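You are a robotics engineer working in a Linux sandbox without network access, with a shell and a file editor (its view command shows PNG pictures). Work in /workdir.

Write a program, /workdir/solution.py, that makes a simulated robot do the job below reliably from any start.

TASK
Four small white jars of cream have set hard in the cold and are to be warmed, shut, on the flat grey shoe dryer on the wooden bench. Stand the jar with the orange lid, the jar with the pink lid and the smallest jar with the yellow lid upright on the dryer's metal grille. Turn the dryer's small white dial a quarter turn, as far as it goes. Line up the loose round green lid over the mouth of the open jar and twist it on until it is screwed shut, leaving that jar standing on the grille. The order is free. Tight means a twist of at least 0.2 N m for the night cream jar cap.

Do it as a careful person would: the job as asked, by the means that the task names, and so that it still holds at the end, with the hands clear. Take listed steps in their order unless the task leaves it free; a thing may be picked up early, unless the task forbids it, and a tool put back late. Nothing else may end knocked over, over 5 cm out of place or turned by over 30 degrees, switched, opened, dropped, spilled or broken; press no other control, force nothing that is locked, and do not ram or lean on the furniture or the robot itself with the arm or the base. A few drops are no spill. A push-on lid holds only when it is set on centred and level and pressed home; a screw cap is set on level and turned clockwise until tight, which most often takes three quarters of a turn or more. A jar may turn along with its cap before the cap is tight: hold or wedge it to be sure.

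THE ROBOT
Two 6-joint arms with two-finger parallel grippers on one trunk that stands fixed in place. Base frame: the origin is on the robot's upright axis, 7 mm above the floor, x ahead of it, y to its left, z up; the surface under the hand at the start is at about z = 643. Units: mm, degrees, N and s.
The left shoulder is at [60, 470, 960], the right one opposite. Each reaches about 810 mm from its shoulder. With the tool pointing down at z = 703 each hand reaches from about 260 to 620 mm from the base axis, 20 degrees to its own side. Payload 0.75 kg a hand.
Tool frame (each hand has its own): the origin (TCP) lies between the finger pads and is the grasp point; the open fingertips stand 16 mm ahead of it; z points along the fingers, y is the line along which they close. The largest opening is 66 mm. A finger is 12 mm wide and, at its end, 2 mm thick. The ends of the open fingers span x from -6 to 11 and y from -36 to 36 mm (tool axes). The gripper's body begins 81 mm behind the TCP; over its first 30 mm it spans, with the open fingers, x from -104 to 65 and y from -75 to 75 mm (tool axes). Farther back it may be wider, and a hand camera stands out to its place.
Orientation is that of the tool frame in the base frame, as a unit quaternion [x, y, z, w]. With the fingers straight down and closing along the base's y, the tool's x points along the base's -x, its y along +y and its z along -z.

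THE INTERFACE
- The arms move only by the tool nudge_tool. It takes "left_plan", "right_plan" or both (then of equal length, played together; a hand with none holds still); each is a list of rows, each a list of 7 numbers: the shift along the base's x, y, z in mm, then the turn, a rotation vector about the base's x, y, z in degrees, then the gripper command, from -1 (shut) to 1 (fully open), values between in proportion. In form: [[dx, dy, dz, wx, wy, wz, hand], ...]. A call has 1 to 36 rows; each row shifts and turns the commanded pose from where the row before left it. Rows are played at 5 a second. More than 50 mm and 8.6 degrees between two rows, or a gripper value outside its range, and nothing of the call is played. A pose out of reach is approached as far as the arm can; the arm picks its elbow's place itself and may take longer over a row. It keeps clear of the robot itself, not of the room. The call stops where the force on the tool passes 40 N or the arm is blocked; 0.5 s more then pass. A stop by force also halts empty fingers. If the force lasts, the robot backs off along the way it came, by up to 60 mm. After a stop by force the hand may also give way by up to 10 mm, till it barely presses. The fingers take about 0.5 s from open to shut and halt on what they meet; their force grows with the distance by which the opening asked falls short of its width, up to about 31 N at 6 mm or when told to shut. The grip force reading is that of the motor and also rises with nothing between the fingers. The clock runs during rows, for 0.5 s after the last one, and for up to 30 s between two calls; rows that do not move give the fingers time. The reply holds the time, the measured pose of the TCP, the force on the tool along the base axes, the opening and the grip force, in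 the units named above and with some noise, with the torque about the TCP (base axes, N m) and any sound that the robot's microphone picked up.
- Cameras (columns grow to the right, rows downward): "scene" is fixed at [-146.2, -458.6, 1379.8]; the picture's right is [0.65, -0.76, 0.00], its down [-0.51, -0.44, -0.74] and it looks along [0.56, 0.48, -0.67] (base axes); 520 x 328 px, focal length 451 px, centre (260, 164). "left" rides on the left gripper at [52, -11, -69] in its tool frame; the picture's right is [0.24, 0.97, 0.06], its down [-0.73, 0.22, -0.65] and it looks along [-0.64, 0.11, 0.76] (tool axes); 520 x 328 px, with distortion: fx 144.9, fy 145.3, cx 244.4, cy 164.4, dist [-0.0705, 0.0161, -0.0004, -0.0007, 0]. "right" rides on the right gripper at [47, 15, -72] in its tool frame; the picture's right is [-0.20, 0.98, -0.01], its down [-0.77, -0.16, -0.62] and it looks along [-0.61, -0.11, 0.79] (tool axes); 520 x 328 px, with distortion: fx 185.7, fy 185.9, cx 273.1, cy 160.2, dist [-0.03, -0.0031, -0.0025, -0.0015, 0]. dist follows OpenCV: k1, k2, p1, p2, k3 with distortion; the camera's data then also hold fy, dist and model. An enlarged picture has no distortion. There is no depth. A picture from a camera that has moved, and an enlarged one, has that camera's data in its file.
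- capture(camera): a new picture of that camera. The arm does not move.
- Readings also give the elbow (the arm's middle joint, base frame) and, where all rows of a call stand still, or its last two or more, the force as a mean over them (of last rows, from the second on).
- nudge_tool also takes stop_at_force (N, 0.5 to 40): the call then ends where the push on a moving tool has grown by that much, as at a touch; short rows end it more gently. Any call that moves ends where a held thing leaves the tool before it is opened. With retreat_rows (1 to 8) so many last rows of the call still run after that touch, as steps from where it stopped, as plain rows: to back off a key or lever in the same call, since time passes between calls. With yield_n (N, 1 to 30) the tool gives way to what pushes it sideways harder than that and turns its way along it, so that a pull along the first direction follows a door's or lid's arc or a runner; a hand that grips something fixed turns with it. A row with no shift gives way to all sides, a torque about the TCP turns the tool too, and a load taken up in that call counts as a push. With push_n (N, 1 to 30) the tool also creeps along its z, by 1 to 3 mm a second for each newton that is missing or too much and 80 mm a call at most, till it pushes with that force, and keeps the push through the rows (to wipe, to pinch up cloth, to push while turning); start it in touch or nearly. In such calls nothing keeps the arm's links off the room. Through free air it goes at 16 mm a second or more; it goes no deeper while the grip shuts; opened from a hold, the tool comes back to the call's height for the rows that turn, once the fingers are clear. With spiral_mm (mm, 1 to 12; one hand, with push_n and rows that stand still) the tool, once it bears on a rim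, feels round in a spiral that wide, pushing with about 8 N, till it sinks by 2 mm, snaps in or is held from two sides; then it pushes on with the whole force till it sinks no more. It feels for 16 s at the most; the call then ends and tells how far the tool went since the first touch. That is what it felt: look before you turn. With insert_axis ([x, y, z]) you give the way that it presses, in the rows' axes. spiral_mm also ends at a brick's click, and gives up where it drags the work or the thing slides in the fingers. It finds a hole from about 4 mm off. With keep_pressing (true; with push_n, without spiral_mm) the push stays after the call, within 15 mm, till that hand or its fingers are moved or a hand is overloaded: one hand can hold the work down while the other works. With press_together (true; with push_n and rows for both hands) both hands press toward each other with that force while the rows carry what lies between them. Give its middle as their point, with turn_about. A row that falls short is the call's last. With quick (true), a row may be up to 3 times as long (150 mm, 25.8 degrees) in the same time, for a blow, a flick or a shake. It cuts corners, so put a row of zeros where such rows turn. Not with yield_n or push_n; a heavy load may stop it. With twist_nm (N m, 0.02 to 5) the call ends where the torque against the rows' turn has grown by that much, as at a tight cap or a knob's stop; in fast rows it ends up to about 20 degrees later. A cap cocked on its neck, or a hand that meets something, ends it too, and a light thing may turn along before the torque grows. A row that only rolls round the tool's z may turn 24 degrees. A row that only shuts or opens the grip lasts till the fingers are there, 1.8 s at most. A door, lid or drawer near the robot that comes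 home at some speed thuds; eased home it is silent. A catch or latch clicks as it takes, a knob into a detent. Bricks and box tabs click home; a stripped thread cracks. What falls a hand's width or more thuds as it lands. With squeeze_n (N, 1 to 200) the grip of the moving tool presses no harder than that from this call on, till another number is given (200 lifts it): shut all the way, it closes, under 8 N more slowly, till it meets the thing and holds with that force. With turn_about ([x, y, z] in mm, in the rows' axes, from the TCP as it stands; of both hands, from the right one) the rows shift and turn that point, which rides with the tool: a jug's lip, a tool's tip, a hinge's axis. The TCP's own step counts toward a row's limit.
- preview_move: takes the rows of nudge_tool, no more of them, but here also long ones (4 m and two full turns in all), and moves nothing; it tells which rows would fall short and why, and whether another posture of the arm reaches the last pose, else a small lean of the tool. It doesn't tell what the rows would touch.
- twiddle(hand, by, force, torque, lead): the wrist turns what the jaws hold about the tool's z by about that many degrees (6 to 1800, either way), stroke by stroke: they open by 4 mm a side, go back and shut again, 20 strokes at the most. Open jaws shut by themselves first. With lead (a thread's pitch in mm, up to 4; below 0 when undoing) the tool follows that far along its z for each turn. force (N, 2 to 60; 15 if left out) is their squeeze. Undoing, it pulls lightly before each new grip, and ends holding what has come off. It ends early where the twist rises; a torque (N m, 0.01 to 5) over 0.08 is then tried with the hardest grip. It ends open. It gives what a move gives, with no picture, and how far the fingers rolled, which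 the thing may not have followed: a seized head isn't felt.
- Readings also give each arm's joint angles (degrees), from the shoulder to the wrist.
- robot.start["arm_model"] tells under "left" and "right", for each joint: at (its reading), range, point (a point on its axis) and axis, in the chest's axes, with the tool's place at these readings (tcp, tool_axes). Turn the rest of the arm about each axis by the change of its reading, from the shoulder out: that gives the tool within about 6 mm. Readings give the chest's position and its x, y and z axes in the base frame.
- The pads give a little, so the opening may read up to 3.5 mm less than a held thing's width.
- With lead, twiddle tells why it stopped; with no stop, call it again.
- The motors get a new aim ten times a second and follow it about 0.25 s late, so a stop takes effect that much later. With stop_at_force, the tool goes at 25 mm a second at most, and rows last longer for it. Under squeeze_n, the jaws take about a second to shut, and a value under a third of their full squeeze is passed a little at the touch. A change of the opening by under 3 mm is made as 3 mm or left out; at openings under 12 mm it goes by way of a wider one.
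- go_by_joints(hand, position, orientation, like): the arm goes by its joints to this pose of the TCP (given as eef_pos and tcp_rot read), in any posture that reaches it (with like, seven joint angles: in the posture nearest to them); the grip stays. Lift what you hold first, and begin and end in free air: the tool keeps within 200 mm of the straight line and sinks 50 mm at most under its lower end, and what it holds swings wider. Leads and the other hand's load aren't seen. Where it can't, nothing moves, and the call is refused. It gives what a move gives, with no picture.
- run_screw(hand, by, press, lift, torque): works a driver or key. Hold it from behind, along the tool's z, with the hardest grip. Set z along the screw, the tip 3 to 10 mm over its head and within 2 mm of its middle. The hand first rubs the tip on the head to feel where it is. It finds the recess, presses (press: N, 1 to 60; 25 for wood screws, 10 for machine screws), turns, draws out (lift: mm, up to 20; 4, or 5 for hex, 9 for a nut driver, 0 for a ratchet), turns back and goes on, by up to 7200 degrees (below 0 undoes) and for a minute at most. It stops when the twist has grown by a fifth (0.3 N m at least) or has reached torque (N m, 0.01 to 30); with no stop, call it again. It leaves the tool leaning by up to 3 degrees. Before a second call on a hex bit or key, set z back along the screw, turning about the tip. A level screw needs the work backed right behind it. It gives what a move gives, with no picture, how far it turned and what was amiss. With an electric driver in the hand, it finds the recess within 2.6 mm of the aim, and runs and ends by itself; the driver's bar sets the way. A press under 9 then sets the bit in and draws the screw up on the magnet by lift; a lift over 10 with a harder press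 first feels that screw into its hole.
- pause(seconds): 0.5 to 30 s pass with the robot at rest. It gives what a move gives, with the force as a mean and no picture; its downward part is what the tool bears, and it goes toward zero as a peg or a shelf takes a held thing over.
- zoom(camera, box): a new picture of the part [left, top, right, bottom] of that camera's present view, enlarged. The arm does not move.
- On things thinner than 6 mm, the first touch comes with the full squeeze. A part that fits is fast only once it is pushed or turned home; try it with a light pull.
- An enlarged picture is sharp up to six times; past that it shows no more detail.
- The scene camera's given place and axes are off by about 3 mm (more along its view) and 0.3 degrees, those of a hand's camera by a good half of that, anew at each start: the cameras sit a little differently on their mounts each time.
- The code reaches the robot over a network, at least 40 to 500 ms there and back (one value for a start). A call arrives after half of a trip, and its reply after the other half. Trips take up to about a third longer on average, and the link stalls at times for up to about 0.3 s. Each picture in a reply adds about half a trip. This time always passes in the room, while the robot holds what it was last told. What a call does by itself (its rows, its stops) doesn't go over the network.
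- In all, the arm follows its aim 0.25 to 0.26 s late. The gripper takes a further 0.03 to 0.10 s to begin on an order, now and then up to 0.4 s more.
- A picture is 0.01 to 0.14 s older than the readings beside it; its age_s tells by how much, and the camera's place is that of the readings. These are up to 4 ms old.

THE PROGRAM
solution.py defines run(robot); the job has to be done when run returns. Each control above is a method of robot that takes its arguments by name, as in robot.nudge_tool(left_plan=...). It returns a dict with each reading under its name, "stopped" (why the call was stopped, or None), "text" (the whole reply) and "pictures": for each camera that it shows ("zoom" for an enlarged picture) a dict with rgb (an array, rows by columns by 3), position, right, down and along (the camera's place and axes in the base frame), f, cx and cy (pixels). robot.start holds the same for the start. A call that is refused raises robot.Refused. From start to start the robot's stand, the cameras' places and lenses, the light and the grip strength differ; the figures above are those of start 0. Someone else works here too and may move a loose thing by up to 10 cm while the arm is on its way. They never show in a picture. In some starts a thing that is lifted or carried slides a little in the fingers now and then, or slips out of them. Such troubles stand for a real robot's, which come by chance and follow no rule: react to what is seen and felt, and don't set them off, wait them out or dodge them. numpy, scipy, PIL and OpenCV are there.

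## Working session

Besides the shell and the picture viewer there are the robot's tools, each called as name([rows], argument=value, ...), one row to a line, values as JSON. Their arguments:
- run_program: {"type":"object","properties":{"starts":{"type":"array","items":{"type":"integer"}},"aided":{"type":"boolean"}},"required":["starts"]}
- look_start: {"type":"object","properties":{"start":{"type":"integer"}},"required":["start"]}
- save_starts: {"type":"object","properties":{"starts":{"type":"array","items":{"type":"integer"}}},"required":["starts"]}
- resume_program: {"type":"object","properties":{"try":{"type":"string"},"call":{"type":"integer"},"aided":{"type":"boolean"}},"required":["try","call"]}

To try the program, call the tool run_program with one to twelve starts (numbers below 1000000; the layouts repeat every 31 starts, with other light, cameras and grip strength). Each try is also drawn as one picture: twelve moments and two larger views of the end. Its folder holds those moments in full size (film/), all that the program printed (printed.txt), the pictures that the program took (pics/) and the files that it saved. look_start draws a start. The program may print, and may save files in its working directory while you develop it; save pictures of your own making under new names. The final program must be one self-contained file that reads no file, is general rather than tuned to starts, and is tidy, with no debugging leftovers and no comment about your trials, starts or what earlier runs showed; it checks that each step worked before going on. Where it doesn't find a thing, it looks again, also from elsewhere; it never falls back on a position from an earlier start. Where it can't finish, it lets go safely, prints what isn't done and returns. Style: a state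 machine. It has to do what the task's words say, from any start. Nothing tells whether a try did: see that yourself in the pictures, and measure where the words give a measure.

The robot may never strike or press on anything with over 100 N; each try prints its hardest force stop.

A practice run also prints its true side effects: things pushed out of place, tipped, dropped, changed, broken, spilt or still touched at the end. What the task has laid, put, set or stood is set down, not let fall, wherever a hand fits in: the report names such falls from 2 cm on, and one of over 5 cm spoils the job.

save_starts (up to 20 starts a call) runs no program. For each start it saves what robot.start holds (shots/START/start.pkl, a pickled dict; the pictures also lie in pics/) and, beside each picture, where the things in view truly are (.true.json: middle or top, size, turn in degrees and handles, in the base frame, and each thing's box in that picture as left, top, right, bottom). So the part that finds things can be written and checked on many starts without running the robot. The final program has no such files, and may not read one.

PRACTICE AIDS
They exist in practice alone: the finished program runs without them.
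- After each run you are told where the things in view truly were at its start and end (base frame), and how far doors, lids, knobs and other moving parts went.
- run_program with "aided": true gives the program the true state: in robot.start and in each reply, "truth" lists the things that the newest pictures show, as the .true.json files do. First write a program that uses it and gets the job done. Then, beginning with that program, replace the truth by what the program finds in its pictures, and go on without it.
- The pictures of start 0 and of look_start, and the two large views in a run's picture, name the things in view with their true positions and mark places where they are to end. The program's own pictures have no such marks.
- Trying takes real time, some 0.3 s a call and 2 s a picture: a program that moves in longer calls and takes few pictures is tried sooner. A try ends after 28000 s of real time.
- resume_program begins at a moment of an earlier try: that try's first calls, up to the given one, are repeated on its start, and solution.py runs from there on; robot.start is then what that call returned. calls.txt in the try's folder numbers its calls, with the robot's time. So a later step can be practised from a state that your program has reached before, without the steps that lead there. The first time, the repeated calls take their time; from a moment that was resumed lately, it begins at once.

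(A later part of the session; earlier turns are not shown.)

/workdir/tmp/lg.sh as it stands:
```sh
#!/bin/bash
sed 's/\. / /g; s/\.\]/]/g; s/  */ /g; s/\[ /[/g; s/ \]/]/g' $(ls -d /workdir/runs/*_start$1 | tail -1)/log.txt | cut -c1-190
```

```bash
cd /workdir && cat src/c_job.py
```

```text
# ----------------------------------------------------------------------------------- job

Load = namedtuple("Load", "thing top axis")
HAND = hand_points()
LEANS = (0, 8, 16, 22, 28, 34, 42, -16, -28)
MOST_TRIES = 4
SCREW_STRETCH = 565.0
THREAD_START = 61.2
TIGHT = 0.2

SHUT_STEP = "screw the green lid on tight"
DIAL_STEP = "turn the dial as far as it goes"
JAR_STEPS = {f"stand {jar.name} on the grille": jar for jar in (ORANGE, YELLOW, PINK)}
STEPS = [SHUT_STEP, *JAR_STEPS, DIAL_STEP]


class State(Enum):
    SURVEY = auto()
    CHOOSE = auto()
    FIND_LID = auto()
    READY_OPEN_JAR = auto()
    TAKE_LID = auto()
    SET_LID = auto()
    SCREW = auto()
    TIGHTEN = auto()
    PUT_BACK = auto()
    TAKE_JAR = auto()
    STAND_JAR = auto()
    TURN_DIAL = auto()
    INSPECT = auto()
    RECOVER = auto()
    FINISH = auto()
    END = auto()


def stance(point, anchor, yaw, tilt=DOWN):
    """The pose of the hand that has its anchor (in the tool's frame) at the point."""
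    R = rot([0, 0, yaw]) @ tilt
    return Pose(point - R @ anchor, R)


def backed_off(pose, distance):
    return pose.moved(-distance * pose.R[:, 2])


def yaw_of(pose):
    return heading(pose.R[:, 1]) - 90.0


def apart(a, b):
    return float(np.linalg.norm((a - b)[:2]))


class Job:
    """The state machine. Each state is a method that returns the next state."""

    def __init__(self, robot):
        self.robot = robot
        readings = dict(robot.start)
        self.arms = [Arm(robot, name, readings) for name in ("left", "right")]
        self.scene_lens = View(readings["pictures"]["scene"])
        self.dryer = None
        self.arm = None
        self.load = None
        self.places = {}
        self.home = None
        self.step = None
        self.done = set()
        self.tries = Counter()

    def run(self):
        state = State.SURVEY
        while state is not State.END:
            try:
                state = getattr(self, state.name.lower())()
            except (Setback, self.robot.Refused) as trouble:
                print(f"{state.name}: {trouble}")
                self.tries[state] += 1
                state = self.after_setback(state)

    def after_setback(self, state):
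        if state is State.FINISH:
            return State.END
        if state is State.SURVEY:
            return State.SURVEY if self.tries[state] < MOST_TRIES else State.FINISH
        return State.CHOOSE if state is State.RECOVER else State.RECOVER

    # ------------------------------------------------------------------------ planning

    def cans(self, skip=None):
        """The things that stand about, as (top, radius)."""
        known = {DIAL_STEP: (self.dryer.apply(DIAL_TOP), DIAL_RADIUS)}
        known.update({thing: (top, thing.radius) for thing, top in self.places.items()})
        return [can for key, can in known.items() if key != skip]

    def shape(self):
        """Points on the working hand and on what it holds."""
        if self.load is None:
            return HAND
        thing, top, axis = self.load
        return np.vstack([HAND, can_points(top, axis, thing.radius, thing.height)])

    def plan(self, arms, spots, anchor, tilts, skip=None, roll=0.0, lead=45.0):
        """The arm and pose that best bring the anchor to one of the spots, clear of the room.

        Spots and tilts come with their costs; roll is the wanted yaw against the arm's own heading.
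        """
        options = []
        for arm, (spot, spot_cost), (tilt, tilt_cost) in itertools.product(arms, spots, tilts):
            for turn in np.arange(-150.0, 151.0, 15.0):
                pose = stance(spot, anchor, arm.azimuth(spot) + turn, tilt)
                stretch = arm.stretch(pose)
                if stretch < 600.0:
                    cost = (spot_cost + tilt_cost + 0.05 * abs(turn - roll) + 0.4 * max(stretch - 550.0, 0.0)
                            + 4.0 * (arm is not self.arm))
                    options.append((cost, arm, pose))
        options = sorted(options, key=lambda option: option[0])[:600]
        if options:
            gaps = np.min([clearances([backed_off(pose, back) for _, _, pose in options], HAND, self.dryer,
                                      self.cans(skip)) for back in (0.0, lead)], 0)
            costs = np.array([option[0] for option in options]) + 2.5 * (18.0 - gaps).clip(0)
            for i in np.argsort(costs):
                _, arm, pose = options[i]
                if gaps[i] > 2.0 and all(arm.posture(backed_off(pose, back)) is not None for back in (0.0, lead)):
                    return arm, pose
        raise Setback("there is no clear way to bring a hand there")

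    def plan_over(self, arms, spots, anchor, leans=LEANS, **options):
        """Like plan, for an empty hand that should lean as little as it can."""
        tilts = [(rot([0, -lean, 0]) @ DOWN, 0.5 * abs(lean)) for lean in leans]
        return self.plan(arms, spots, anchor, tilts, **options)

    def free_spots(self, cost):
        """Places on the grille with room round them, each with its cost."""
        spots = self.dryer.apply(lattice(np.arange(-100.0, 101.0, 20.0), np.arange(-110.0, 111.0, 20.0), [0.0]))
        room = np.min([np.linalg.norm((spots - top)[:, :2], axis=1) - radius for top, radius in self.cans()], 0)
        return [(spot, cost(spot) + 0.5 * max(70.0 - gap, 0.0)) for spot, gap in zip(spots, room) if gap > 45.0]

    def upright(self):
        """The hand's tilt at which its load is upright, and the load's foot in the tool's frame."""
        thing, top, axis = self.load
        return rot(swing(DOWN @ axis, UP)) @ DOWN, top - axis * thing.height

    # -------------------------------------------------------------------------- moving

    def travel(self, goal):
        """Bring the working hand to a pose, over everything in its way but no higher than needed."""
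        arm, start, shape = self.arm, self.arm.pose(), self.shape()
        for height in np.arange(min(start.p[2], goal.p[2]), 1050.0, 10.0):
            high = [pose.moved(UP * max(height - pose.p[2], 0.0)) for pose in (start, goal)]
            first, last = arm.chain.inverse(arm.as_read(high[0]), arm.joints()), arm.posture(high[1], 1.0)
            if first is None or last is None:
                continue
            gaps = clearances(arm.arc(first, last)[1], shape, self.dryer, self.cans())
            if gaps.min() > 20.0:
                break
        else:
            raise Setback("there is no clear way across")
        if high[0].p[2] > start.p[2]:
            arm.glide(high[0], step=15.0)
            arm.settle(high[0], 5.0)
        arm.sweep(last)
        arm.settle(high[1], 4.0)
        if high[1].p[2] > goal.p[2]:
            arm.glide(goal, step=15.0)
        arm.settle(goal, 2.0)

    def park(self, arm, nth=0):
        """Draw an arm back to where it hides least of the bench from the scene camera."""
        eye = self.scene_lens.pose.p
        sights = self.dryer.apply(lattice([-200, -100, 0, 100, 200, 300], [-120, 0, 100], [0])) - eye
        sights /= np.linalg.norm(sights, axis=1, keepdims=True)
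        inward = -np.sign(arm.chain.shoulder[1])
        options = []
        for azimuth in inward * np.array([-25.0, 0.0, 30.0, 60.0, 90.0]):
            pose = stance(arm.chain.shoulder + rot([0, 0, azimuth]) @ [230.0, 0.0, 30.0], np.zeros(3), azimuth)
            joints = arm.chain.links(arm.posture(pose))[0]
            corners = np.vstack([joints[[1, 2, 4]], pose.p]) - eye
            body = np.vstack([np.linspace(a, b, 8) for a, b in zip(corners, corners[1:])])
            misses = np.linalg.norm(np.cross(body[:, None], sights), axis=-1).min(0)
            options.append(((130.0 - misses).clip(0).sum() + 0.1 * abs(azimuth), pose))
        self.arm = arm
        self.travel(sorted(options, key=lambda option: option[0])[nth][1])
        self.arm = None

    def use(self, arm):
        """Make this the working arm, with the other one out of its way."""
        if self.arm not in (None, arm):
            self.park(self.arm)
        self.arm = arm
        if arm.cast is None:
            self.calibrate()

    def take(self, thing, arms, leans=LEANS):
        """Grip a thing by its top and lift it a little."""
        depth = FINGERTIP[2] - min(thing.height - 2.0, 19.0)
        grasp = self.hover(thing, arms, np.array([FINGERTIP[0], 0.0, depth]), leans)
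        arm = self.arm
        arm.glide(grasp, step=6.0)
        arm.settle(grasp, 1.5, tries=3)
        width = arm.set_opening(0.0, squeeze_n=200)
        if not -6.5 < width - 2 * thing.radius < 2.0:
            raise Setback(f"the fingers have not got {thing.name}")
        hand = arm.pose()
        self.load = Load(thing, hand.local(self.places.pop(thing)) * [1, 0, 1], UP @ hand.R)
        arm.glide(hand.moved(UP * 20.0), step=8.0)
        self.check_load()

    def stand(self, spots):
        """Set the load down, upright, on one of the spots, and draw the open hand off it."""
        arm, thing = self.arm, self.load.thing
        tilt, foot = self.upright()
        pose = self.plan([arm], [(spot + UP * 10.0, cost) for spot, cost in spots], foot, [(tilt, 0.0)], lead=25.0)[1]
        spot, yaw = pose.apply(foot) - UP * 10.0, heading((pose.R @ tilt.T)[:, 0])
        self.travel(pose.moved(UP * 15.0))
        self.register()
        self.check_load()
        tilt, foot = self.upright()
        pose = stance(spot, foot, yaw, tilt)
        arm.settle(pose.moved(UP * 10.0), 1.5)
        for depth in (5.0, 9.0, 13.0):
            arm.glide(pose.moved(-UP * depth), step=3.0)
            if arm.pose().p[2] > pose.p[2] - depth + 2.5:
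                break
        self.places[thing] = arm.pose().apply(self.load.top)
        self.let_go()

    def let_go(self):
        self.load = None
        self.arm.set_opening(FULL_OPENING)
        self.arm.glide(self.arm.pose().moved(UP * 40.0), step=12.0)

    # ------------------------------------------------------------------------- looking

    def read_scene(self):
        """Note where the scene camera shows the dryer and the things whose places are not known."""
        lens = self.scene_lens
        px = lens.project(self.dryer.apply(lattice([-260, 380], [-190, 170], [BENCH, 60])), lens.pose)
        view = zoom_on(self.robot, "scene", px, lens)
        prior = np.array([30.0, 30.0, 30.0, 0.1, 0.1, 10.0])
        fit = view and search_grille(view, self.dryer.inv() @ view.pose, np.zeros(3), prior, 0.0, 90.0)
        if not fit:
            return False
        seen = view.pose @ fit[0].inv()
        if all(arm.cast is None for arm in self.arms):
            self.dryer = Pose(seen.p, rot([0, 0, heading(seen.R[:, 0])]))
        self.note_things(view, self.dryer @ fit[0], colour_cast(view, fit[0]))
        return True

    def standing_places(self, thing):
        """Where the top of the thing can be, and how unlikely each place is."""
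        places = lattice(np.arange(-300.0, 421.0, 3.0), np.arange(-240.0, 201.0, 3.0), [0.0])
        on_dryer = (np.abs(places[:, 0] - 35.0) < 185.0) & (np.abs(places[:, 1]) < 160.0)
        places[:, 2] = np.where(on_dryer, 0.0, BENCH) + thing.height
        possible = ~on_dryer | (places[:, 0] < 150.0 - 0.8 * thing.radius)
        doubt = 0.25 * (on_dryer == (thing in JAR_STEPS.values()))
        return self.dryer.apply(places[possible]), doubt[possible]

    def note_things(self, view, camera, cast):
        """Note the rough places of the missing things that a view shows."""
        sightings = []
        for thing in self.wanted():
            tops, doubt = self.standing_places(thing)
            finder = spot_mouth if thing is OPEN_JAR else spot_lid
            sightings.append((*finder(view, camera, cast, thing, tops, doubt), thing))
        for top, score, thing in sorted(sightings, key=lambda sighting: -sighting[1]):
            if score > 0.3 and all(apart(top, other) > 35.0 for other in self.places.values()):
                self.places[thing] = top

    def wanted(self):
        """The things that are neither held nor known to be somewhere."""
        held = self.load and self.load.thing
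        shut = SHUT_JAR in self.places or held is SHUT_JAR
        things = [*JAR_STEPS.values()] + ([] if shut else [LID, OPEN_JAR])
        return [thing for thing in things if thing not in self.places and thing is not held]

    def find(self, thing):
        """The rough place of a thing: as noted, from the scene camera, or from a hand over the bench."""
        if thing not in self.places:
            self.read_scene()
        lookouts = [(300, -70, BENCH), (-200, -70, BENCH), (0, -60, 0), (320, 60, BENCH), (-200, 70, BENCH), (0, 70, 0)]
        for lookout in self.dryer.apply(lookouts):
            if thing in self.places:
                break
            try:
                arm, pose = self.plan_over(self.arms, [(lookout, 0.0)], np.array([-40.0, 0.0, 190.0]), lead=0.0)
            except Setback:
                continue
            self.use(arm)
            self.travel(pose)
            self.note_things(arm.capture(), arm.camera(), arm.cast)
        if thing not in self.places:
            raise Setback(f"{thing.name} is not to be seen")
        return self.places[thing]

    def calibrate(self):
        """Learn how the working hand's camera sits and where the hand truly is, over the grille."""
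        arm = self.arm
        spots = [(self.dryer.apply([u, v, 0.0]), 0.1 * math.hypot(u, v + 20)) for u in (-60, 0, 60) for v in (-70, -20)]
        for roll in (0.0, 50.0, -50.0, 100.0):
            self.travel(self.plan_over([arm], spots, np.array([-42.0, 0.0, 110.0]), roll=roll, lead=0.0)[1])
            view = arm.zoom(arm.pose().apply(lattice([-14, 20], [-48, 48], [-8, 22])))
            mount = view and fit_mount(view, arm.read_pose().inv() @ view.pose, float(arm.read("width")))
            if not mount:
                continue
            arm.mount, view, hand = mount, arm.capture(), self.dryer.inv() @ arm.pose()
            fit = search_grille(view, hand @ mount, hand.p, np.array([20.0] * 3 + [4.0] * 3), 8.0, 40.0)
            if fit and fit[1] > 80 and fit[2] > 4:
                arm.correct(self.dryer @ fit[0] @ mount.inv())
                arm.cast = colour_cast(view, fit[0])
                return
        raise Setback("the hand's camera does not make out the fingers and the grille")

    def register(self):
        """Bring the hand's true pose up to date, if enough of the grille is in view."""
        arm, hand = self.arm, self.dryer.inv() @ self.arm.pose()
        fit = fit_grille(arm.capture(), hand @ arm.mount, hand.p, np.array([2.0] * 3 + [0.5] * 3))
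        if fit and fit[1] > 50:
            arm.correct(self.dryer @ fit[0] @ arm.mount.inv())

    def measure(self, thing, top, reach):
        """The exact top of an upright thing that is within reach of the given one; None if it isn't."""
        arm = self.arm
        view = arm.zoom(top + lattice(*[[-thing.radius - reach, thing.radius + reach]] * 2, [-20.0, 5.0]))
        if view is None:
            return None
        span = np.arange(-reach, reach + 0.1, 2.0)
        finder, fitter = (spot_mouth, fit_mouth) if thing is OPEN_JAR else (spot_lid, fit_lid)
        rough, score = finder(view, arm.camera(), arm.cast, thing, top + lattice(span, span, [0.0]), 0.0)
        fit = fitter(view, arm.camera(), thing, rough, UP, 4.5, 2.0) if score > 0.2 else None
        return fit[0] if fit and abs(fit[0][2] - top[2]) < 9.0 else None

    def hover(self, thing, arms, anchor, leans=LEANS, roll=0.0):
        """Line the open hand up just short of a thing. Returns the pose with the anchor at its top."""
        spare = max(10.0 - thing.height + FINGERTIP[2] - anchor[2], 0.0)
        for _ in range(4):
            top = self.find(thing)
            arm, pose = self.plan_over(arms, [(top + UP * spare, 0.0)], anchor, leans, skip=thing, roll=roll)
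            self.use(arm)
            pose = pose.moved(-UP * spare)
            self.travel(backed_off(pose, 62.0))
            self.register()
            seen = self.measure(thing, top, 30.0)
            if seen is not None and apart(seen, top) < 8.0:
                arm.settle(backed_off(pose.moved(seen - top), FINGERTIP[2] - anchor[2] + 12.0), 1.5)
                seen = self.measure(thing, seen, 8.0)
                if seen is not None:
                    self.places[thing], pose = seen, pose.moved(seen - top)
                    arm.settle(backed_off(pose, FINGERTIP[2] - anchor[2] + 6.0))
                    return pose
            if seen is not None:
                self.places[thing] = seen
            else:
                del self.places[thing]
                arm.glide(backed_off(pose, 110.0))
                self.note_things(arm.capture(), arm.camera(), arm.cast)
        raise Setback(f"{thing.name} is not where it seemed to be")

    def check_load(self):
        """Make sure that the load is still in the fingers, and see how it sits there."""
        arm, (thing, top, axis) = self.arm, self.load
        if arm.read("width") < 2 * thing.radius - 12.0:
            self.load = None
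            raise Setback(f"{thing.name} has slipped out")
        if thing is OPEN_JAR:
            return
        view = arm.zoom(arm.pose().apply(cube(top, thing.radius + 10.0)))
        fit = view and fit_lid(view, arm.mount, thing, top, axis, 9.0, 10.0)
        if fit:
            self.load = Load(thing, fit[0], fit[1] if np.linalg.norm(swing(axis, fit[1])) > 2.5 else axis)

    def stands_on_grille(self, thing, top):
        u, v, z = self.dryer.local(top)
        return abs(u) < 140.0 - thing.radius and abs(v) < 150.0 - thing.radius and abs(z - thing.height) < 4.0

    # -------------------------------------------------------------------------- states

    def survey(self):
        view = View(self.robot.capture(camera="scene")["pictures"]["scene"])
        self.dryer = spot_dryer(view) or Pose([600.0, 0.0, GRILLE_HEIGHT], rot([0, 0, -90.0]))
        for arm in self.arms:
            self.park(arm, self.tries[State.SURVEY])
        if not self.read_scene():
            raise Setback("the dryer is not to be seen")
        return State.CHOOSE

    def choose(self):
        open_steps = [step for step in STEPS if step not in self.done and self.tries[step] < MOST_TRIES]
        if not open_steps:
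            return State.FINISH
        self.step = open_steps[0]
        self.tries[self.step] += 1
        return {SHUT_STEP: State.READY_OPEN_JAR, DIAL_STEP: State.TURN_DIAL}.get(self.step, State.TAKE_JAR)

    def ready_open_jar(self):
        """Bring the open jar to where the hand that fetches the lid can stand upright over it."""
        lid, jar = self.find(LID), self.find(OPEN_JAR)
        arm = min(self.arms, key=lambda arm: apart(arm.chain.shoulder, lid))
        self.home = jar if self.home is None else self.home

        def stretch(point):
            return arm.stretch(stance(np.r_[point[:2], self.dryer.p[2] + 65.0], np.zeros(3), 0.0))

        if stretch(jar) > SCREW_STRETCH:
            self.take(OPEN_JAR, [arm])
            spots = self.free_spots(lambda spot: 0.3 * apart(spot, jar))
            self.stand([(spot, cost) for spot, cost in spots if stretch(spot) < SCREW_STRETCH - 15.0])
        self.use(arm)
        return State.TAKE_LID

    def take_lid(self):
        self.take(LID, [self.arm], leans=(0,))
        return State.SET_LID

    def set_lid(self):
        """Hook the tilted lid over the jar's neck, which centres the jar, then level it and press it on."""
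        arm = self.arm
        mouth = self.find(OPEN_JAR)
        yaw = arm.azimuth(mouth) + 155.0
        tilt, foot = self.upright()
        self.travel(stance(mouth, np.array([15.0, 65.0, 70.0]), yaw, tilt))
        self.register()
        mouth = self.measure(OPEN_JAR, mouth, 30.0)
        if mouth is None:
            del self.places[OPEN_JAR]
            raise Setback("the open jar is not where it was")
        self.places[OPEN_JAR] = mouth
        self.check_load()
        tilt, foot = self.upright()
        level = stance(mouth, foot, yaw, tilt)
        side = rot([0, 0, yaw])[:, 1]
        hook = level.moved(turn=12.0 * np.cross(UP, side), about=mouth)
        arm.glide(hook.moved(6.0 * side + 22.0 * UP))
        arm.settle(hook.moved(6.0 * side + 9.0 * UP))
        arm.settle(hook.moved(6.0 * side + 1.5 * UP))
        arm.glide(hook.moved(-3.0 * side + 1.5 * UP), step=1.5)
        arm.glide(level.moved(-6.0 * side - 3.5 * UP), turn_step=2.0)
        arm.brace()
        for force in (3.0, 8.0, 12.0):
            self.press(foot, [yaw], force, tilt)
        sunk = mouth[2] - arm.pose().apply(foot)[2]
        if sunk < 3.0:
            raise Setback("the lid has not gone over the neck")
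        return State.SCREW

    def press(self, anchor, yaws, force, tilt=DOWN):
        """Bear down where the anchor is, while turning about it through the yaws."""
        point = self.arm.pose().apply(anchor)
        stopped = self.arm.bear([stance(point, anchor, yaw, tilt) for yaw in yaws], force)
        if stopped:
            raise Setback(stopped)

    def screw(self):
        """Turn the gripped lid clockwise as far as the wrist goes; at the end the jar turns along."""
        arm = self.arm
        tilt, foot = self.upright()
        start = yaw_of(arm.pose())
        for turned in np.arange(0.0, 300.0, 30.0):
            self.press(foot, start - turned - np.linspace(6.0, 30.0, 5), 14.0, tilt)
        self.press(foot, [start - 300.0], 1.0, tilt)
        del self.places[OPEN_JAR]
        self.places[SHUT_JAR] = arm.pose().apply(self.load.top)
        self.let_go()
        return State.TIGHTEN

    def tighten(self):
        """Hold the jar down with the fingertips on its lid, and twist until the jar itself slips round."""
        arm = self.arm
        pose = self.hover(SHUT_JAR, [arm], FINGERTIP, leans=(0,), roll=90.0)
        arm.set_opening(46.0)
        arm.settle(pose.moved(UP * 2.0), 1.5)
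        arm.brace()
        yaw, force, twists = yaw_of(pose), 24.0, []
        for gentle in (3.0, 8.0, 16.0, force):
            self.press(FINGERTIP, [yaw], gentle)
        for _ in range(10):
            force += float(np.clip(0.6 * (31.0 - arm.read("force")[2]), -4.0, 2.0))
            self.press(FINGERTIP, yaw - np.linspace(3.0, 15.0, 5), force)
            yaw -= 15.0
            twists.append(arm.twist())
        self.press(FINGERTIP, [yaw], 1.0)
        self.places[SHUT_JAR] = arm.pose().apply(FINGERTIP)
        arm.glide(arm.pose().moved(UP * 40.0), step=8.0)
        arm.set_opening(FULL_OPENING)
        twist = float(np.median(twists[-7:]))
        print(f"the lid took a twist of {twist:.2f} N m")
        if twist < TIGHT + 0.05:
            raise Setback("the lid is not surely tight")
        return State.PUT_BACK

    def put_back(self):
        if apart(self.places[SHUT_JAR], self.home) > 30.0:
            self.take(SHUT_JAR, [self.arm])
            self.stand([(np.r_[self.home[:2], self.dryer.p[2]], 0.0)])
        self.done.add(self.step)
        return State.CHOOSE

    def take_jar(self):
        self.take(JAR_STEPS[self.step], self.arms)
        return State.STAND_JAR

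    def stand_jar(self):
        jar, start = self.load.thing, self.arm.pose().p
        self.stand(self.free_spots(lambda spot: 0.05 * apart(spot, start) + 0.1 * max(apart(spot, self.dryer.p) - 70.0, 0.0)))
        top = self.measure(jar, self.places[jar], 12.0)
        if top is None or not self.stands_on_grille(jar, top):
            del self.places[jar]
            raise Setback(f"{jar.name} is not seen standing on the grille")
        self.places[jar] = top
        self.done.add(self.step)
        return State.CHOOSE

    def turn_dial(self):
        top = self.dryer.apply(DIAL_TOP)
        anchor = FINGERTIP - 11.0 * UP
        arm, pose = self.plan_over(self.arms, [(top, 0.0)], anchor, leans=(0,), skip=DIAL_STEP, roll=60.0)
        self.use(arm)
        self.travel(backed_off(pose, 45.0))
        self.register()
        top, angle = self.read_dial(top)
        pose = stance(top, anchor, yaw_of(pose))
        arm.settle(backed_off(pose, 18.0))
        arm.settle(pose, 1.2, tries=4)
        width = arm.set_opening(0.0, squeeze_n=14)
        if abs(width - 2 * DIAL_RADIUS) > 6.0:
            raise Setback("the fingers have not got the dial")
        top = arm.pose().apply(anchor)
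        turns = np.arange(3.0, 90.0 - angle + 16.0, 3.0)
        arm.follow(arm.line([stance(top, anchor, yaw_of(pose) - turn) for turn in turns]), twist_nm=0.2)
        self.let_go()
        self.travel(backed_off(pose, 45.0))
        angle = self.read_dial(top)[1]
        print(f"the dial stands at {angle:.0f} degrees")
        if angle < 84.0:
            raise Setback("the dial has not gone all the way")
        self.done.add(self.step)
        return State.CHOOSE

    def recover(self):
        if self.arm is not None:
            if self.load is not None:
                self.check_load()
                start = self.arm.pose().p
                self.stand(self.free_spots(lambda spot: 0.3 * apart(spot, start)))
            else:
                self.let_go()
        return State.CHOOSE

    def finish(self):
        for step in STEPS:
            if step not in self.done:
                print(f"Not done: {step}")
        if self.arm is not None:
            self.park(self.arm)
        return State.END


def run(robot):
    Job(robot).run()
```

```bash
cd /workdir && cat src/x_dev.py tmp/lay.py tmp/grid.py tmp/t4.py; ls runs/017_start2 shots/2 start0/pics; bash tmp/lg.sh 2 | head -150
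```

```text
import pickle, time, os
np.set_printoptions(precision=1,suppress=True,linewidth=250)
LOG=open('log.txt','w'); DATA=[]; JOB=None
_print=print
def log(*a): _print(*a,file=LOG,flush=True)
def print(*a): _print(*a); log('>>',*a)
NAMES={PINK:'face cream jar cap',ORANGE:'chest rub jar cap',YELLOW:'lip balm jar cap',LID:'night cream jar cap',SHUT_JAR:'night cream jar cap',OPEN_JAR:'night cream jar'}
TRUTH={}
def upd(r):
    for t in r.get('truth') or []: TRUTH[t['name']]=t
def true_dryer():
    g=TRUTH['shoe dryer grille']; return Pose(g['top'],rot([0,0,g['yaw']]))
def true_top(thing):
    t=TRUTH.get(NAMES[thing])
    if t is None or 'shoe dryer grille' not in TRUTH: return None
    return JOB.dryer.apply(true_dryer().local(np.array(t['centre'])+UP*(27 if thing is OPEN_JAR else 6.25)))
def err(thing,p):
    t=true_top(thing)
    return None if t is None or p is None else (p-t)@JOB.dryer.R
def short(thing): return thing.name.split()[-2]+('J' if thing is SHUT_JAR else '')
class Proxy:
    def __init__(s,r): s.r=r; s.start=r.start; s.Refused=r.Refused; s.n=0; s.t=0; upd(r.start)
    def __getattr__(s,k):
        def f(**a):
            out=getattr(s.r,k)(**a); s.n+=1; s.t=out.get('t',s.t); upd(out)
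            if out.get('stopped'): log('   STOP call',s.n,out['stopped'][:150])
            return out
        return f
def hook(cls,name,after):
    old=getattr(cls,name) if cls else globals()[name]
    def f(*a,**k):
        r=old(*a,**k); after(r,*a,**k); return r
    setattr(cls,name,f) if cls else globals().__setitem__(name,f)
def rel():
    j,c=TRUTH.get('night cream jar'),TRUTH.get('night cream jar cap')
    if not(j and c): return ''
    D=true_dryer(); return f"jar {D.local(j['centre']).round()[:2]} cap {D.local(c['centre']).round()} t{c['tilt']} rel {int((j['yaw']-c['yaw'])%360)}"
for st in State:
    if hasattr(Job,st.name.lower()) and st is not State.CHOOSE:
        def mk(st,old):
            def f(self):
                log('==',st.name,'call',self.robot.n,'t',self.robot.t,'cpu',round(time.process_time())); return old(self)
            return f
        setattr(Job,st.name.lower(),mk(st,getattr(Job,st.name.lower())))
hook(Job,'measure',lambda r,s,th,top,reach: log('  measure',short(th),None if r is None else s.dryer.local(r),'err',err(th,r)))
hook(Job,'note_things',lambda r,s,*a: log('  noted',*[f'{short(t)}{s.dryer.local(p).round()[:2]}e{None if err(t,p) is None else int(np.linalg.norm(err(t,p)))}' for t,p in s.places.items()]))
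hook(Job,'plan',lambda r,s,*a,**k: log('  plan',r[0].name,s.dryer.local(r[1].p).round(),'lean',round(math.degrees(math.acos(-r[1].R[2,2].clip(-1,1)))),'q',r[0].posture(r[1]).round(),'gap',clearances([r[1]],HAND,s.dryer,s.cans(k.get('skip')))[0].round()))
hook(Job,'check_load',lambda r,s: log('  load',s.load.top,s.load.axis*57,'w',s.arm.read('width'),'err',err(s.load.thing,s.arm.pose().apply(s.load.top))))
hook(Job,'press',lambda r,s,a,y,f,*t: log('  press',round(f),s.dryer.local(s.arm.pose().apply(a)),'F',s.arm.read('force').round(),'tw %.2f'%s.arm.twist(),rel()))
hook(None,'fit_lid',lambda r,v,c,th,*a: (r is None or r[2]<.65) and log('   fit_lid weak',short(th),r and r[2]))
_correct=Arm.correct
def correct(s,pose):
    p=s.pose(); log('  correct',pose.p-p.p,rotvec(pose.R@p.R.T)); _correct(s,pose)
Arm.correct=correct
def keep(tag,view,camera,*more):
    D=JOB.dryer.inv(); c=D@camera
    DATA.append(dict(tag=tag,pic=dict(rgb=view.rgb,position=c.p,right=c.R[:,0],down=c.R[:,1],along=c.R[:,2],f=view.f[0],fy=view.f[1],cx=view.centre[0],cy=view.centre[1],dist=view.dist),more=more,truth=dict(TRUTH)))
if 'spot_mouth' not in globals():
    def spot_mouth(view,camera,cast,thing,tops,doubt):
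        keep('spot',view,camera,cast); return true_top(thing),1.0
    def fit_mouth(view,camera,thing,top,*a): return true_top(thing),UP,1.0
if not hasattr(Job,'read_dial'):
    def read_dial(s,top):
        v=s.arm.zoom(cube(top,32.)); keep('dial',v,s.arm.camera()); d=TRUTH['shoe dryer dial']
        log('  dial',d['now'],'tw',s.arm.twist()); return s.dryer.apply(DIAL_TOP),d['now']
    Job.read_dial=read_dial
def run(robot):
    global JOB
    JOB=Job(Proxy(robot))
    try: JOB.run()
    finally:
        log('end call',JOB.robot.n,'t',JOB.robot.t,'cpu',round(time.process_time()),rel()); pickle.dump(DATA,open('data.pkl','wb'))
import json,numpy as np,pickle,glob
def truth(s):
    T={}
    for c in('left','right','scene'):
        for t in json.load(open(f'shots/{s}/pics/000_{c}.true.json'))['things']: T[t['name']]=t
    return T
if __name__=='__main__':
  for s in range(31):
    T=truth(s); g=T['shoe dryer grille']; y=np.radians(g['yaw']); R=np.array([[np.cos(y),-np.sin(y)],[np.sin(y),np.cos(y)]]); o=np.array(g['top'][:2])
    sh=[np.array([60,470]),np.array([60,-470])]
    out=f"{s:2d} y{int(g['yaw'])} L{((sh[0]-o)@R).astype(int)} R{((sh[1]-o)@R).astype(int)}"
    for n,k in(('face cream jar cap','P'),('night cream jar','J'),('night cream jar cap','G'),('shoe dryer dial','D'),('chest rub jar cap','O'),('lip balm jar cap','Y')):
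        if n not in T: out+=f' {k}:--'; continue
        p=np.array(T[n]['centre'][:2]); out+=f" {k}:{int(np.linalg.norm(p-sh[0]))}/{int(np.linalg.norm(p-sh[1]))}"
    print(out)
import sys,cv2,numpy as np,os
def grid(files,out,cols=3,sc=1.0):
    ims=[]
    for f in files:
        im=cv2.imread(f) if isinstance(f,str) else f
        c=np.zeros((328,520,3),np.uint8)
        if im.shape[0]>328 or im.shape[1]>520:
            k=min(328/im.shape[0],520/im.shape[1]); im=cv2.resize(im,None,fx=k,fy=k,interpolation=cv2.INTER_AREA)
        c[:im.shape[0],:im.shape[1]]=im[:328,:520]
        if sc!=1: c=cv2.resize(c,None,fx=sc,fy=sc,interpolation=cv2.INTER_CUBIC)
        if isinstance(f,str): cv2.putText(c,os.path.basename(f)[:-4],(5,15),0,0.5,(0,255,0),1)
        ims.append(c)
    while len(ims)%cols: ims.append(np.zeros_like(ims[0]))
    cv2.imwrite(out,np.vstack([np.hstack(ims[i:i+cols]) for i in range(0,len(ims),cols)]))
if __name__=='__main__':
    grid(sys.argv[4:],sys.argv[1],int(sys.argv[2]),float(sys.argv[3]))
import pickle,sys,cv2,numpy as np,time
sys.path.insert(0,'src'); sys.path.insert(0,'tmp')
from a_vision import *
from lay import truth
np.set_printoptions(precision=0,suppress=True,linewidth=170)
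N={PINK:'face cream jar cap',ORANGE:'chest rub jar cap',YELLOW:'lip balm jar cap',LID:'night cream jar cap'}
for s in range(40):
    S=pickle.load(open(f'shots/{s}/start.pkl','rb')); T=truth(s); g=T['shoe dryer grille']; D=Pose(g['top'],rot([0,0,g['yaw']]))
    v=View(S['pictures']['scene']); c=D.inv()@v.pose; cast=colour_cast(v,c); out=f'{s:2d}'
    for th,n in N.items():
        P=lattice(np.arange(-280,421,3.),np.arange(-220,201,3.),[0])
        on=(P[:,0]>-150)&(P[:,0]<220)&(np.abs(P[:,1])<160)
        P[:,2]=np.where(on,0,BENCH)+th.height
        p,sc=spot_lid(v,c,cast,th,P)
        e=np.linalg.norm((p-D.local(T[n]['centre']))[:2]) if n in T else -1
        out+=f' {sc:.2f}/{e:3.0f}'
    print(out,end=' | ' if s%4<3 else '\n')
runs/017_start2:
calls.txt
data.pkl
film.png
log.txt
printed.txt
solution.py

shots/2:
pics
start.pkl

start0/pics:
000_left.json
000_left.png
000_right.json
000_right.png
000_scene.json
000_scene.png
== SURVEY call 0 t 0 cpu 0
 noted open[-80 -95]e0 green[90 -96]e1 pink[-195 -120]e1 orange[312 -126]e4 yellow[300 -3]e1
== READY_OPEN_JAR call 11 t 11.6 cpu 1
 plan right [27 -52 110] lean 0 q [41 37 84 0 59 -0] gap 67.0
 plan right [42 -24 110] lean 0 q [38 40 79 -0 61 -48] gap 86.0
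 correct [-3.2 -2.4 5.6] [1.8 1.4 -1.3]
== TAKE_LID call 19 t 21.3 cpu 3
 plan right [88 -93 26] lean 0 q [39 39 103 -4 38 3] gap 10.0
 correct [-0 0.5 -0.5] [-0.4 -0.2 -0.6]
 measure green [88.6 -94.6 12] err [-1.7 -0.1 -0.2]
 measure green [89.5 -96 11.2] err [-0.9 -1.4 -1.1]
 load [4.1 -0.3 3.9] [-0.1 0.1 -57] w 55.4 err [-0.9 -0.8 -1.8]
== SET_LID call 32 t 35.8 cpu 3
 correct [-0.3 1.2 -0.1] [-1 1.3 1.2]
 measure open [-79.7 -94.6 54] err [0 0 0]
 load [4.9 0.4 2.5] [1.4 2.4 -56.9] w 55.4 err [-3 1.1 -2.4]
 press 3 [-86 -95.7 52.6] F [-6 -13 10] tw -0.03 jar [-81 -97] cap [-84 -96 60] t2 rel 190
 press 8 [-85 -96.9 49.1] F [4 5 10] tw 0.06 jar [-81 -98] cap [-83 -97 57] t6 rel 189
 press 12 [-80.3 -99.3 40.1] F [3 3 12] tw -0.06 jar [-81 -95] cap [-81 -95 55] t0 rel 186
== SCREW call 56 t 64.2 cpu 3
 press 14 [-77 -107.6 30.7] F [-10 -14 17] tw 0.17 jar [-75 -98] cap [-75 -98 55] t0 rel 194
 STOP call 58 stopped in row 8 (right hand): the held thing left the tool; the commanded pose is now the measured one
>> SCREW: stopped in row 8 (right hand): the held thing left the tool; the commanded pose is now the measured one
== RECOVER call 58 t 69.2 cpu 3
>> RECOVER: the green lid has slipped out
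== READY_OPEN_JAR call 58 t 69.2 cpu 3
 noted open[-80 -95]e35 pink[-195 -120]e1 orange[312 -126]e4 yellow[300 -3]e1
 plan right [304 -110 140] lean 0 q [8 9 127 -1 42 0] gap 63.0
 noted open[-80 -95]e35 pink[-195 -120]e1 orange[312 -126]e4 yellow[300 -3]e1
 plan left [-231 -96 140] lean 0 q [49 34 84 -0 62 -0] gap 121.0
 plan left [-108 -100 103] lean 8 q [57 51 59 -0 62 -0] gap 34.0
 correct [-2.8 -7.9 2] [1.6 -2.9 -2.8]
 noted open[-80 -95]e35 pink[-195 -120]e1 orange[312 -126]e4 yellow[300 -3]e1
 plan right [27 -89 190] lean 0 q [45 25 89 -2 64 1] gap 132.0
 noted open[-80 -95]e35 pink[-195 -120]e1 orange[312 -126]e4 yellow[300 -3]e1
 plan right [322 20 140] lean 0 q [4 28 96 -1 54 -0] gap 48.0
 noted open[-80 -95]e35 pink[-195 -120]e1 orange[312 -126]e4 yellow[300 -3]e1
 plan left [-243 20 133] lean 8 q [37 44 68 3 62 -0] gap 85.0
 noted open[-80 -95]e35 pink[-195 -120]e1 orange[312 -126]e4 yellow[300 -3]e1 green[-33 -84]e49
== TAKE_LID call 111 t 135.2 cpu 6
 plan right [-36 -84 26] lean 0 q [50 51 78 -3 50 -43] gap 10.0
 correct [-0.1 -0.1 0.6] [1.2 -0.9 -0.7]
 fit_lid weak green None
 measure green None err None
 noted open[-80 -95]e35 pink[-195 -120]e1 orange[312 -126]e4 yellow[300 -3]e1
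 noted open[-80 -95]e35 pink[-195 -120]e1 orange[312 -126]e4 yellow[300 -3]e1 green[-63 -45]e62
 plan right [-62 -42 26] lean 0 q [48 61 56 -2 63 60] gap 10.0
 correct [-0.5 -1.6 0.1] [-0.3 0.1 0.3]
 fit_lid weak green 0.5972222222222222
 measure green None err None
 noted open[-80 -95]e35 pink[-195 -120]e1 orange[312 -126]e4 yellow[300 -3]e1 green[-48 -78]e47
 plan right [-51 -80 26] lean 0 q [50 54 70 -3 55 -74] gap 10.0
 correct [0.3 -0.2 0.2] [0.1 0 -0.2]
 fit_lid weak green None
 measure green None err None
 noted open[-80 -95]e35 pink[-195 -120]e1 orange[312 -126]e4 yellow[300 -3]e1
 noted open[-80 -95]e35 pink[-195 -120]e1 orange[312 -126]e4 yellow[300 -3]e1 green[-66 -27]e74
 plan right [-67 -24 26] lean 0 q [47 65 47 -2 68 30] gap 10.0
 correct [0.3 -0.4 0.9] [0.2 0.5 0.4]
 fit_lid weak green None
 measure green None err None
 noted open[-80 -95]e35 pink[-195 -120]e1 orange[312 -126]e4 yellow[300 -3]e1 green[-42 -69]e49
>> TAKE_LID: the green lid is not where it seemed to be
== RECOVER call 148 t 172.8 cpu 7
== READY_OPEN_JAR call 150 t 176.8 cpu 7
== TAKE_LID call 150 t 176.8 cpu 7
 plan right [-45 -71 26] lean 0 q [49 55 70 -3 55 -73] gap 10.0
 correct [0 -0.1 -0.8] [-0 -0.5 -0.4]
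 fit_lid weak green None
 measure green None err None
 noted open[-80 -95]e35 pink[-195 -120]e1 orange[312 -126]e4 yellow[300 -3]e1
 noted open[-80 -95]e35 pink[-195 -120]e1 orange[312 -126]e4 yellow[300 -3]e1 green[-66 -30]e72
 plan right [-67 -27 26] lean 0 q [47 65 48 -3 67 30] gap 10.0
 correct [-0.2 0.2 0.4] [-0 0 0.3]
 fit_lid weak green 0.5138888888888888
 measure green None err None
 noted open[-80 -95]e35 pink[-195 -120]e1 orange[312 -126]e4 yellow[300 -3]e1 green[-48 -72]e48
 plan right [-51 -74 26] lean 0 q [50 55 69 -3 56 -73] gap 10.0
 correct [-0.3 0 -0.7] [-0 0 -0.3]
 fit_lid weak green None
 measure green None err None
 noted open[-80 -95]e35 pink[-195 -120]e1 orange[312 -126]e4 yellow[300 -3]e1
 noted open[-80 -95]e35 pink[-195 -120]e1 orange[312 -126]e4 yellow[300 -3]e1 green[-63 -30]e71
 plan right [-64 -27 26] lean 0 q [47 64 49 -3 67 30] gap 10.0
 correct [0.4 0.2 0.9] [-0 0 0.3]
 fit_lid weak green 0.5416666666666666
 measure green None err None
 noted open[-80 -95]e35 pink[-195 -120]e1 orange[312 -126]e4 yellow[300 -3]e1 green[-48 -72]e48
>> TAKE_LID: the green lid is not where it seemed to be
== RECOVER call 187 t 214.6 cpu 8
== READY_OPEN_JAR call 189 t 218.2 cpu 8
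== TAKE_LID call 189 t 218.2 cpu 8
 plan right [-51 -74 26] lean 0 q [50 55 69 -3 56 -73] gap 10.0
 correct [-0 0.2 -0.7] [0.1 -0.1 -0.3]
 fit_lid weak green None
 measure green None err None
 noted open[-80 -95]e35 pink[-195 -120]e1 orange[312 -126]e4 yellow[300 -3]e1
 noted open[-80 -95]e35 pink[-195 -120]e1 orange[312 -126]e4 yellow[300 -3]e1 green[-63 -30]e71
 plan right [-64 -27 26] lean 0 q [47 64 49 -2 67 30] gap 10.0
 correct [-0.1 -0.7 0.8] [0 0.2 0.3]
 fit_lid weak green 0.5416666666666666
 measure green None err None
 noted open[-80 -95]e35 pink[-195 -120]e1 orange[312 -126]e4 yellow[300 -3]e1 green[-39 -69]e49
 plan right [-42 -71 26] lean 0 q [49 54 70 -3 55 -73] gap 10.0
 correct [-0.3 0.4 -0.4] [-0.1 -0 -0.4]
 fit_lid weak green None
 measure green None err None
 noted open[-80 -95]e35 pink[-195 -120]e1 orange[312 -126]e4 yellow[300 -3]e1
 noted open[-80 -95]e35 pink[-195 -120]e1 orange[312 -126]e4 yellow[300 -3]e1 green[-66 -30]e72
 plan right [-67 -27 26] lean 0 q [47 65 48 -3 67 30] gap 10.0
 correct [-0 0.1 -0] [0.2 -0 0.4]
 fit_lid weak green 0.5416666666666666
 measure green None err None
 noted open[-80 -95]e35 pink[-195 -120]e1 orange[312 -126]e4 yellow[300 -3]e1 green[-48 -72]e48
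>> TAKE_LID: the green lid is not where it seemed to be
== RECOVER call 229 t 258.4 cpu 9
== TAKE_JAR call 231 t 261.9 cpu 9
 plan right [312 -123 2] lean 0 q [8 33 130 -7 16 7] gap 30.0
 measure orange [313.3 -130 5.6] err [-2.6 -5.4 0.4]
 measure orange [312.7 -128.8 6.9] err [-3.2 -4.3 1.6]
 load [3.8 -0.5 -4] [-5.1 0 -56.8] w 49.0 err [-3.3 -3.6 2.1]
== STAND_JAR call 250 t 282.0 cpu 10
 plan right [57 -27 61] lean 5 q [37 42 88 -4 44 2] gap 44.0
 correct [1.5 -0.2 -1.3] [-0.2 -0.7 -0.6]
 load [3.8 -0.8 -3.2] [-5.1 0 -56.8] w 49.0 err [-0.3 -0.4 -2.1]
 measure orange [60.2 -28.6 50.6] err [-0.3 -0.6 -4.6]
>> STAND_JAR: the jar with the orange lid is not seen standing on the grille
== RECOVER call 267 t 302.6 cpu 11
== TAKE_JAR call 269 t 306.1 cpu 11
 noted open[-80 -95]e35 pink[-195 -120]e1 yellow[300 -3]e1 green[-48 -72]e48 orange[60 -33]e4
 plan right [58 -30 52] lean 0 q [37 45 84 -2 52 1] gap 36.0
 correct [-0.7 0.5 0.1] [0.2 0.2 0.2]
 measure orange [59.1 -27.9 50.4] err [-1.4 0.2 -4.9]
 measure orange [59.4 -28.7 52.3] err [-1.1 -0.7 -3]
 load [3.5 -0.7 -4] [0.2 -0.2 -57] w 49.0 err [-1.8 -0 -1.8]
== STAND_JAR call 284 t 319.6 cpu 11
 plan right [57 -28 61] lean 0 q [37 44 83 -3 53 1] gap 45.0
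 correct [0.3 -0.3 -0.2] [-0.1 -0 -0.1]
 load [3.5 -0.6 -4.1] [0.2 -0.2 -57] w 49.0 err [-0.2 0.2 -2.5]
 measure orange [59.7 -30 51.5] err [0.2 0.1 -3.8]
== TAKE_JAR call 294 t 330.2 cpu 12
 plan right [300 0 -20] lean 0 q [8 47 99 -3 33 2] gap 14.0
 measure yellow [297.4 -8.8 -15.3] err [-1.6 -4.5 1.5]
 measure yellow [297.5 -7 -17.2] err [-1.5 -2.8 -0.4]
 load [4.4 -0.6 -4.8] [-6.7 -0.6 -56.6] w 36.5 err [-1.2 -1.4 1]
== STAND_JAR call 315 t 351.8 cpu 12
 plan right [77 74 39] lean 7 q [30 56 63 -3 53 1] gap 21.0
>> STAND_JAR: there is no clear way across
== RECOVER call 315 t 351.8 cpu 13
 load [4.5 -0.6 -4.7] [-6.7 -0.6 -56.6] w 36.5 err [-1.1 -1.4 1]
```

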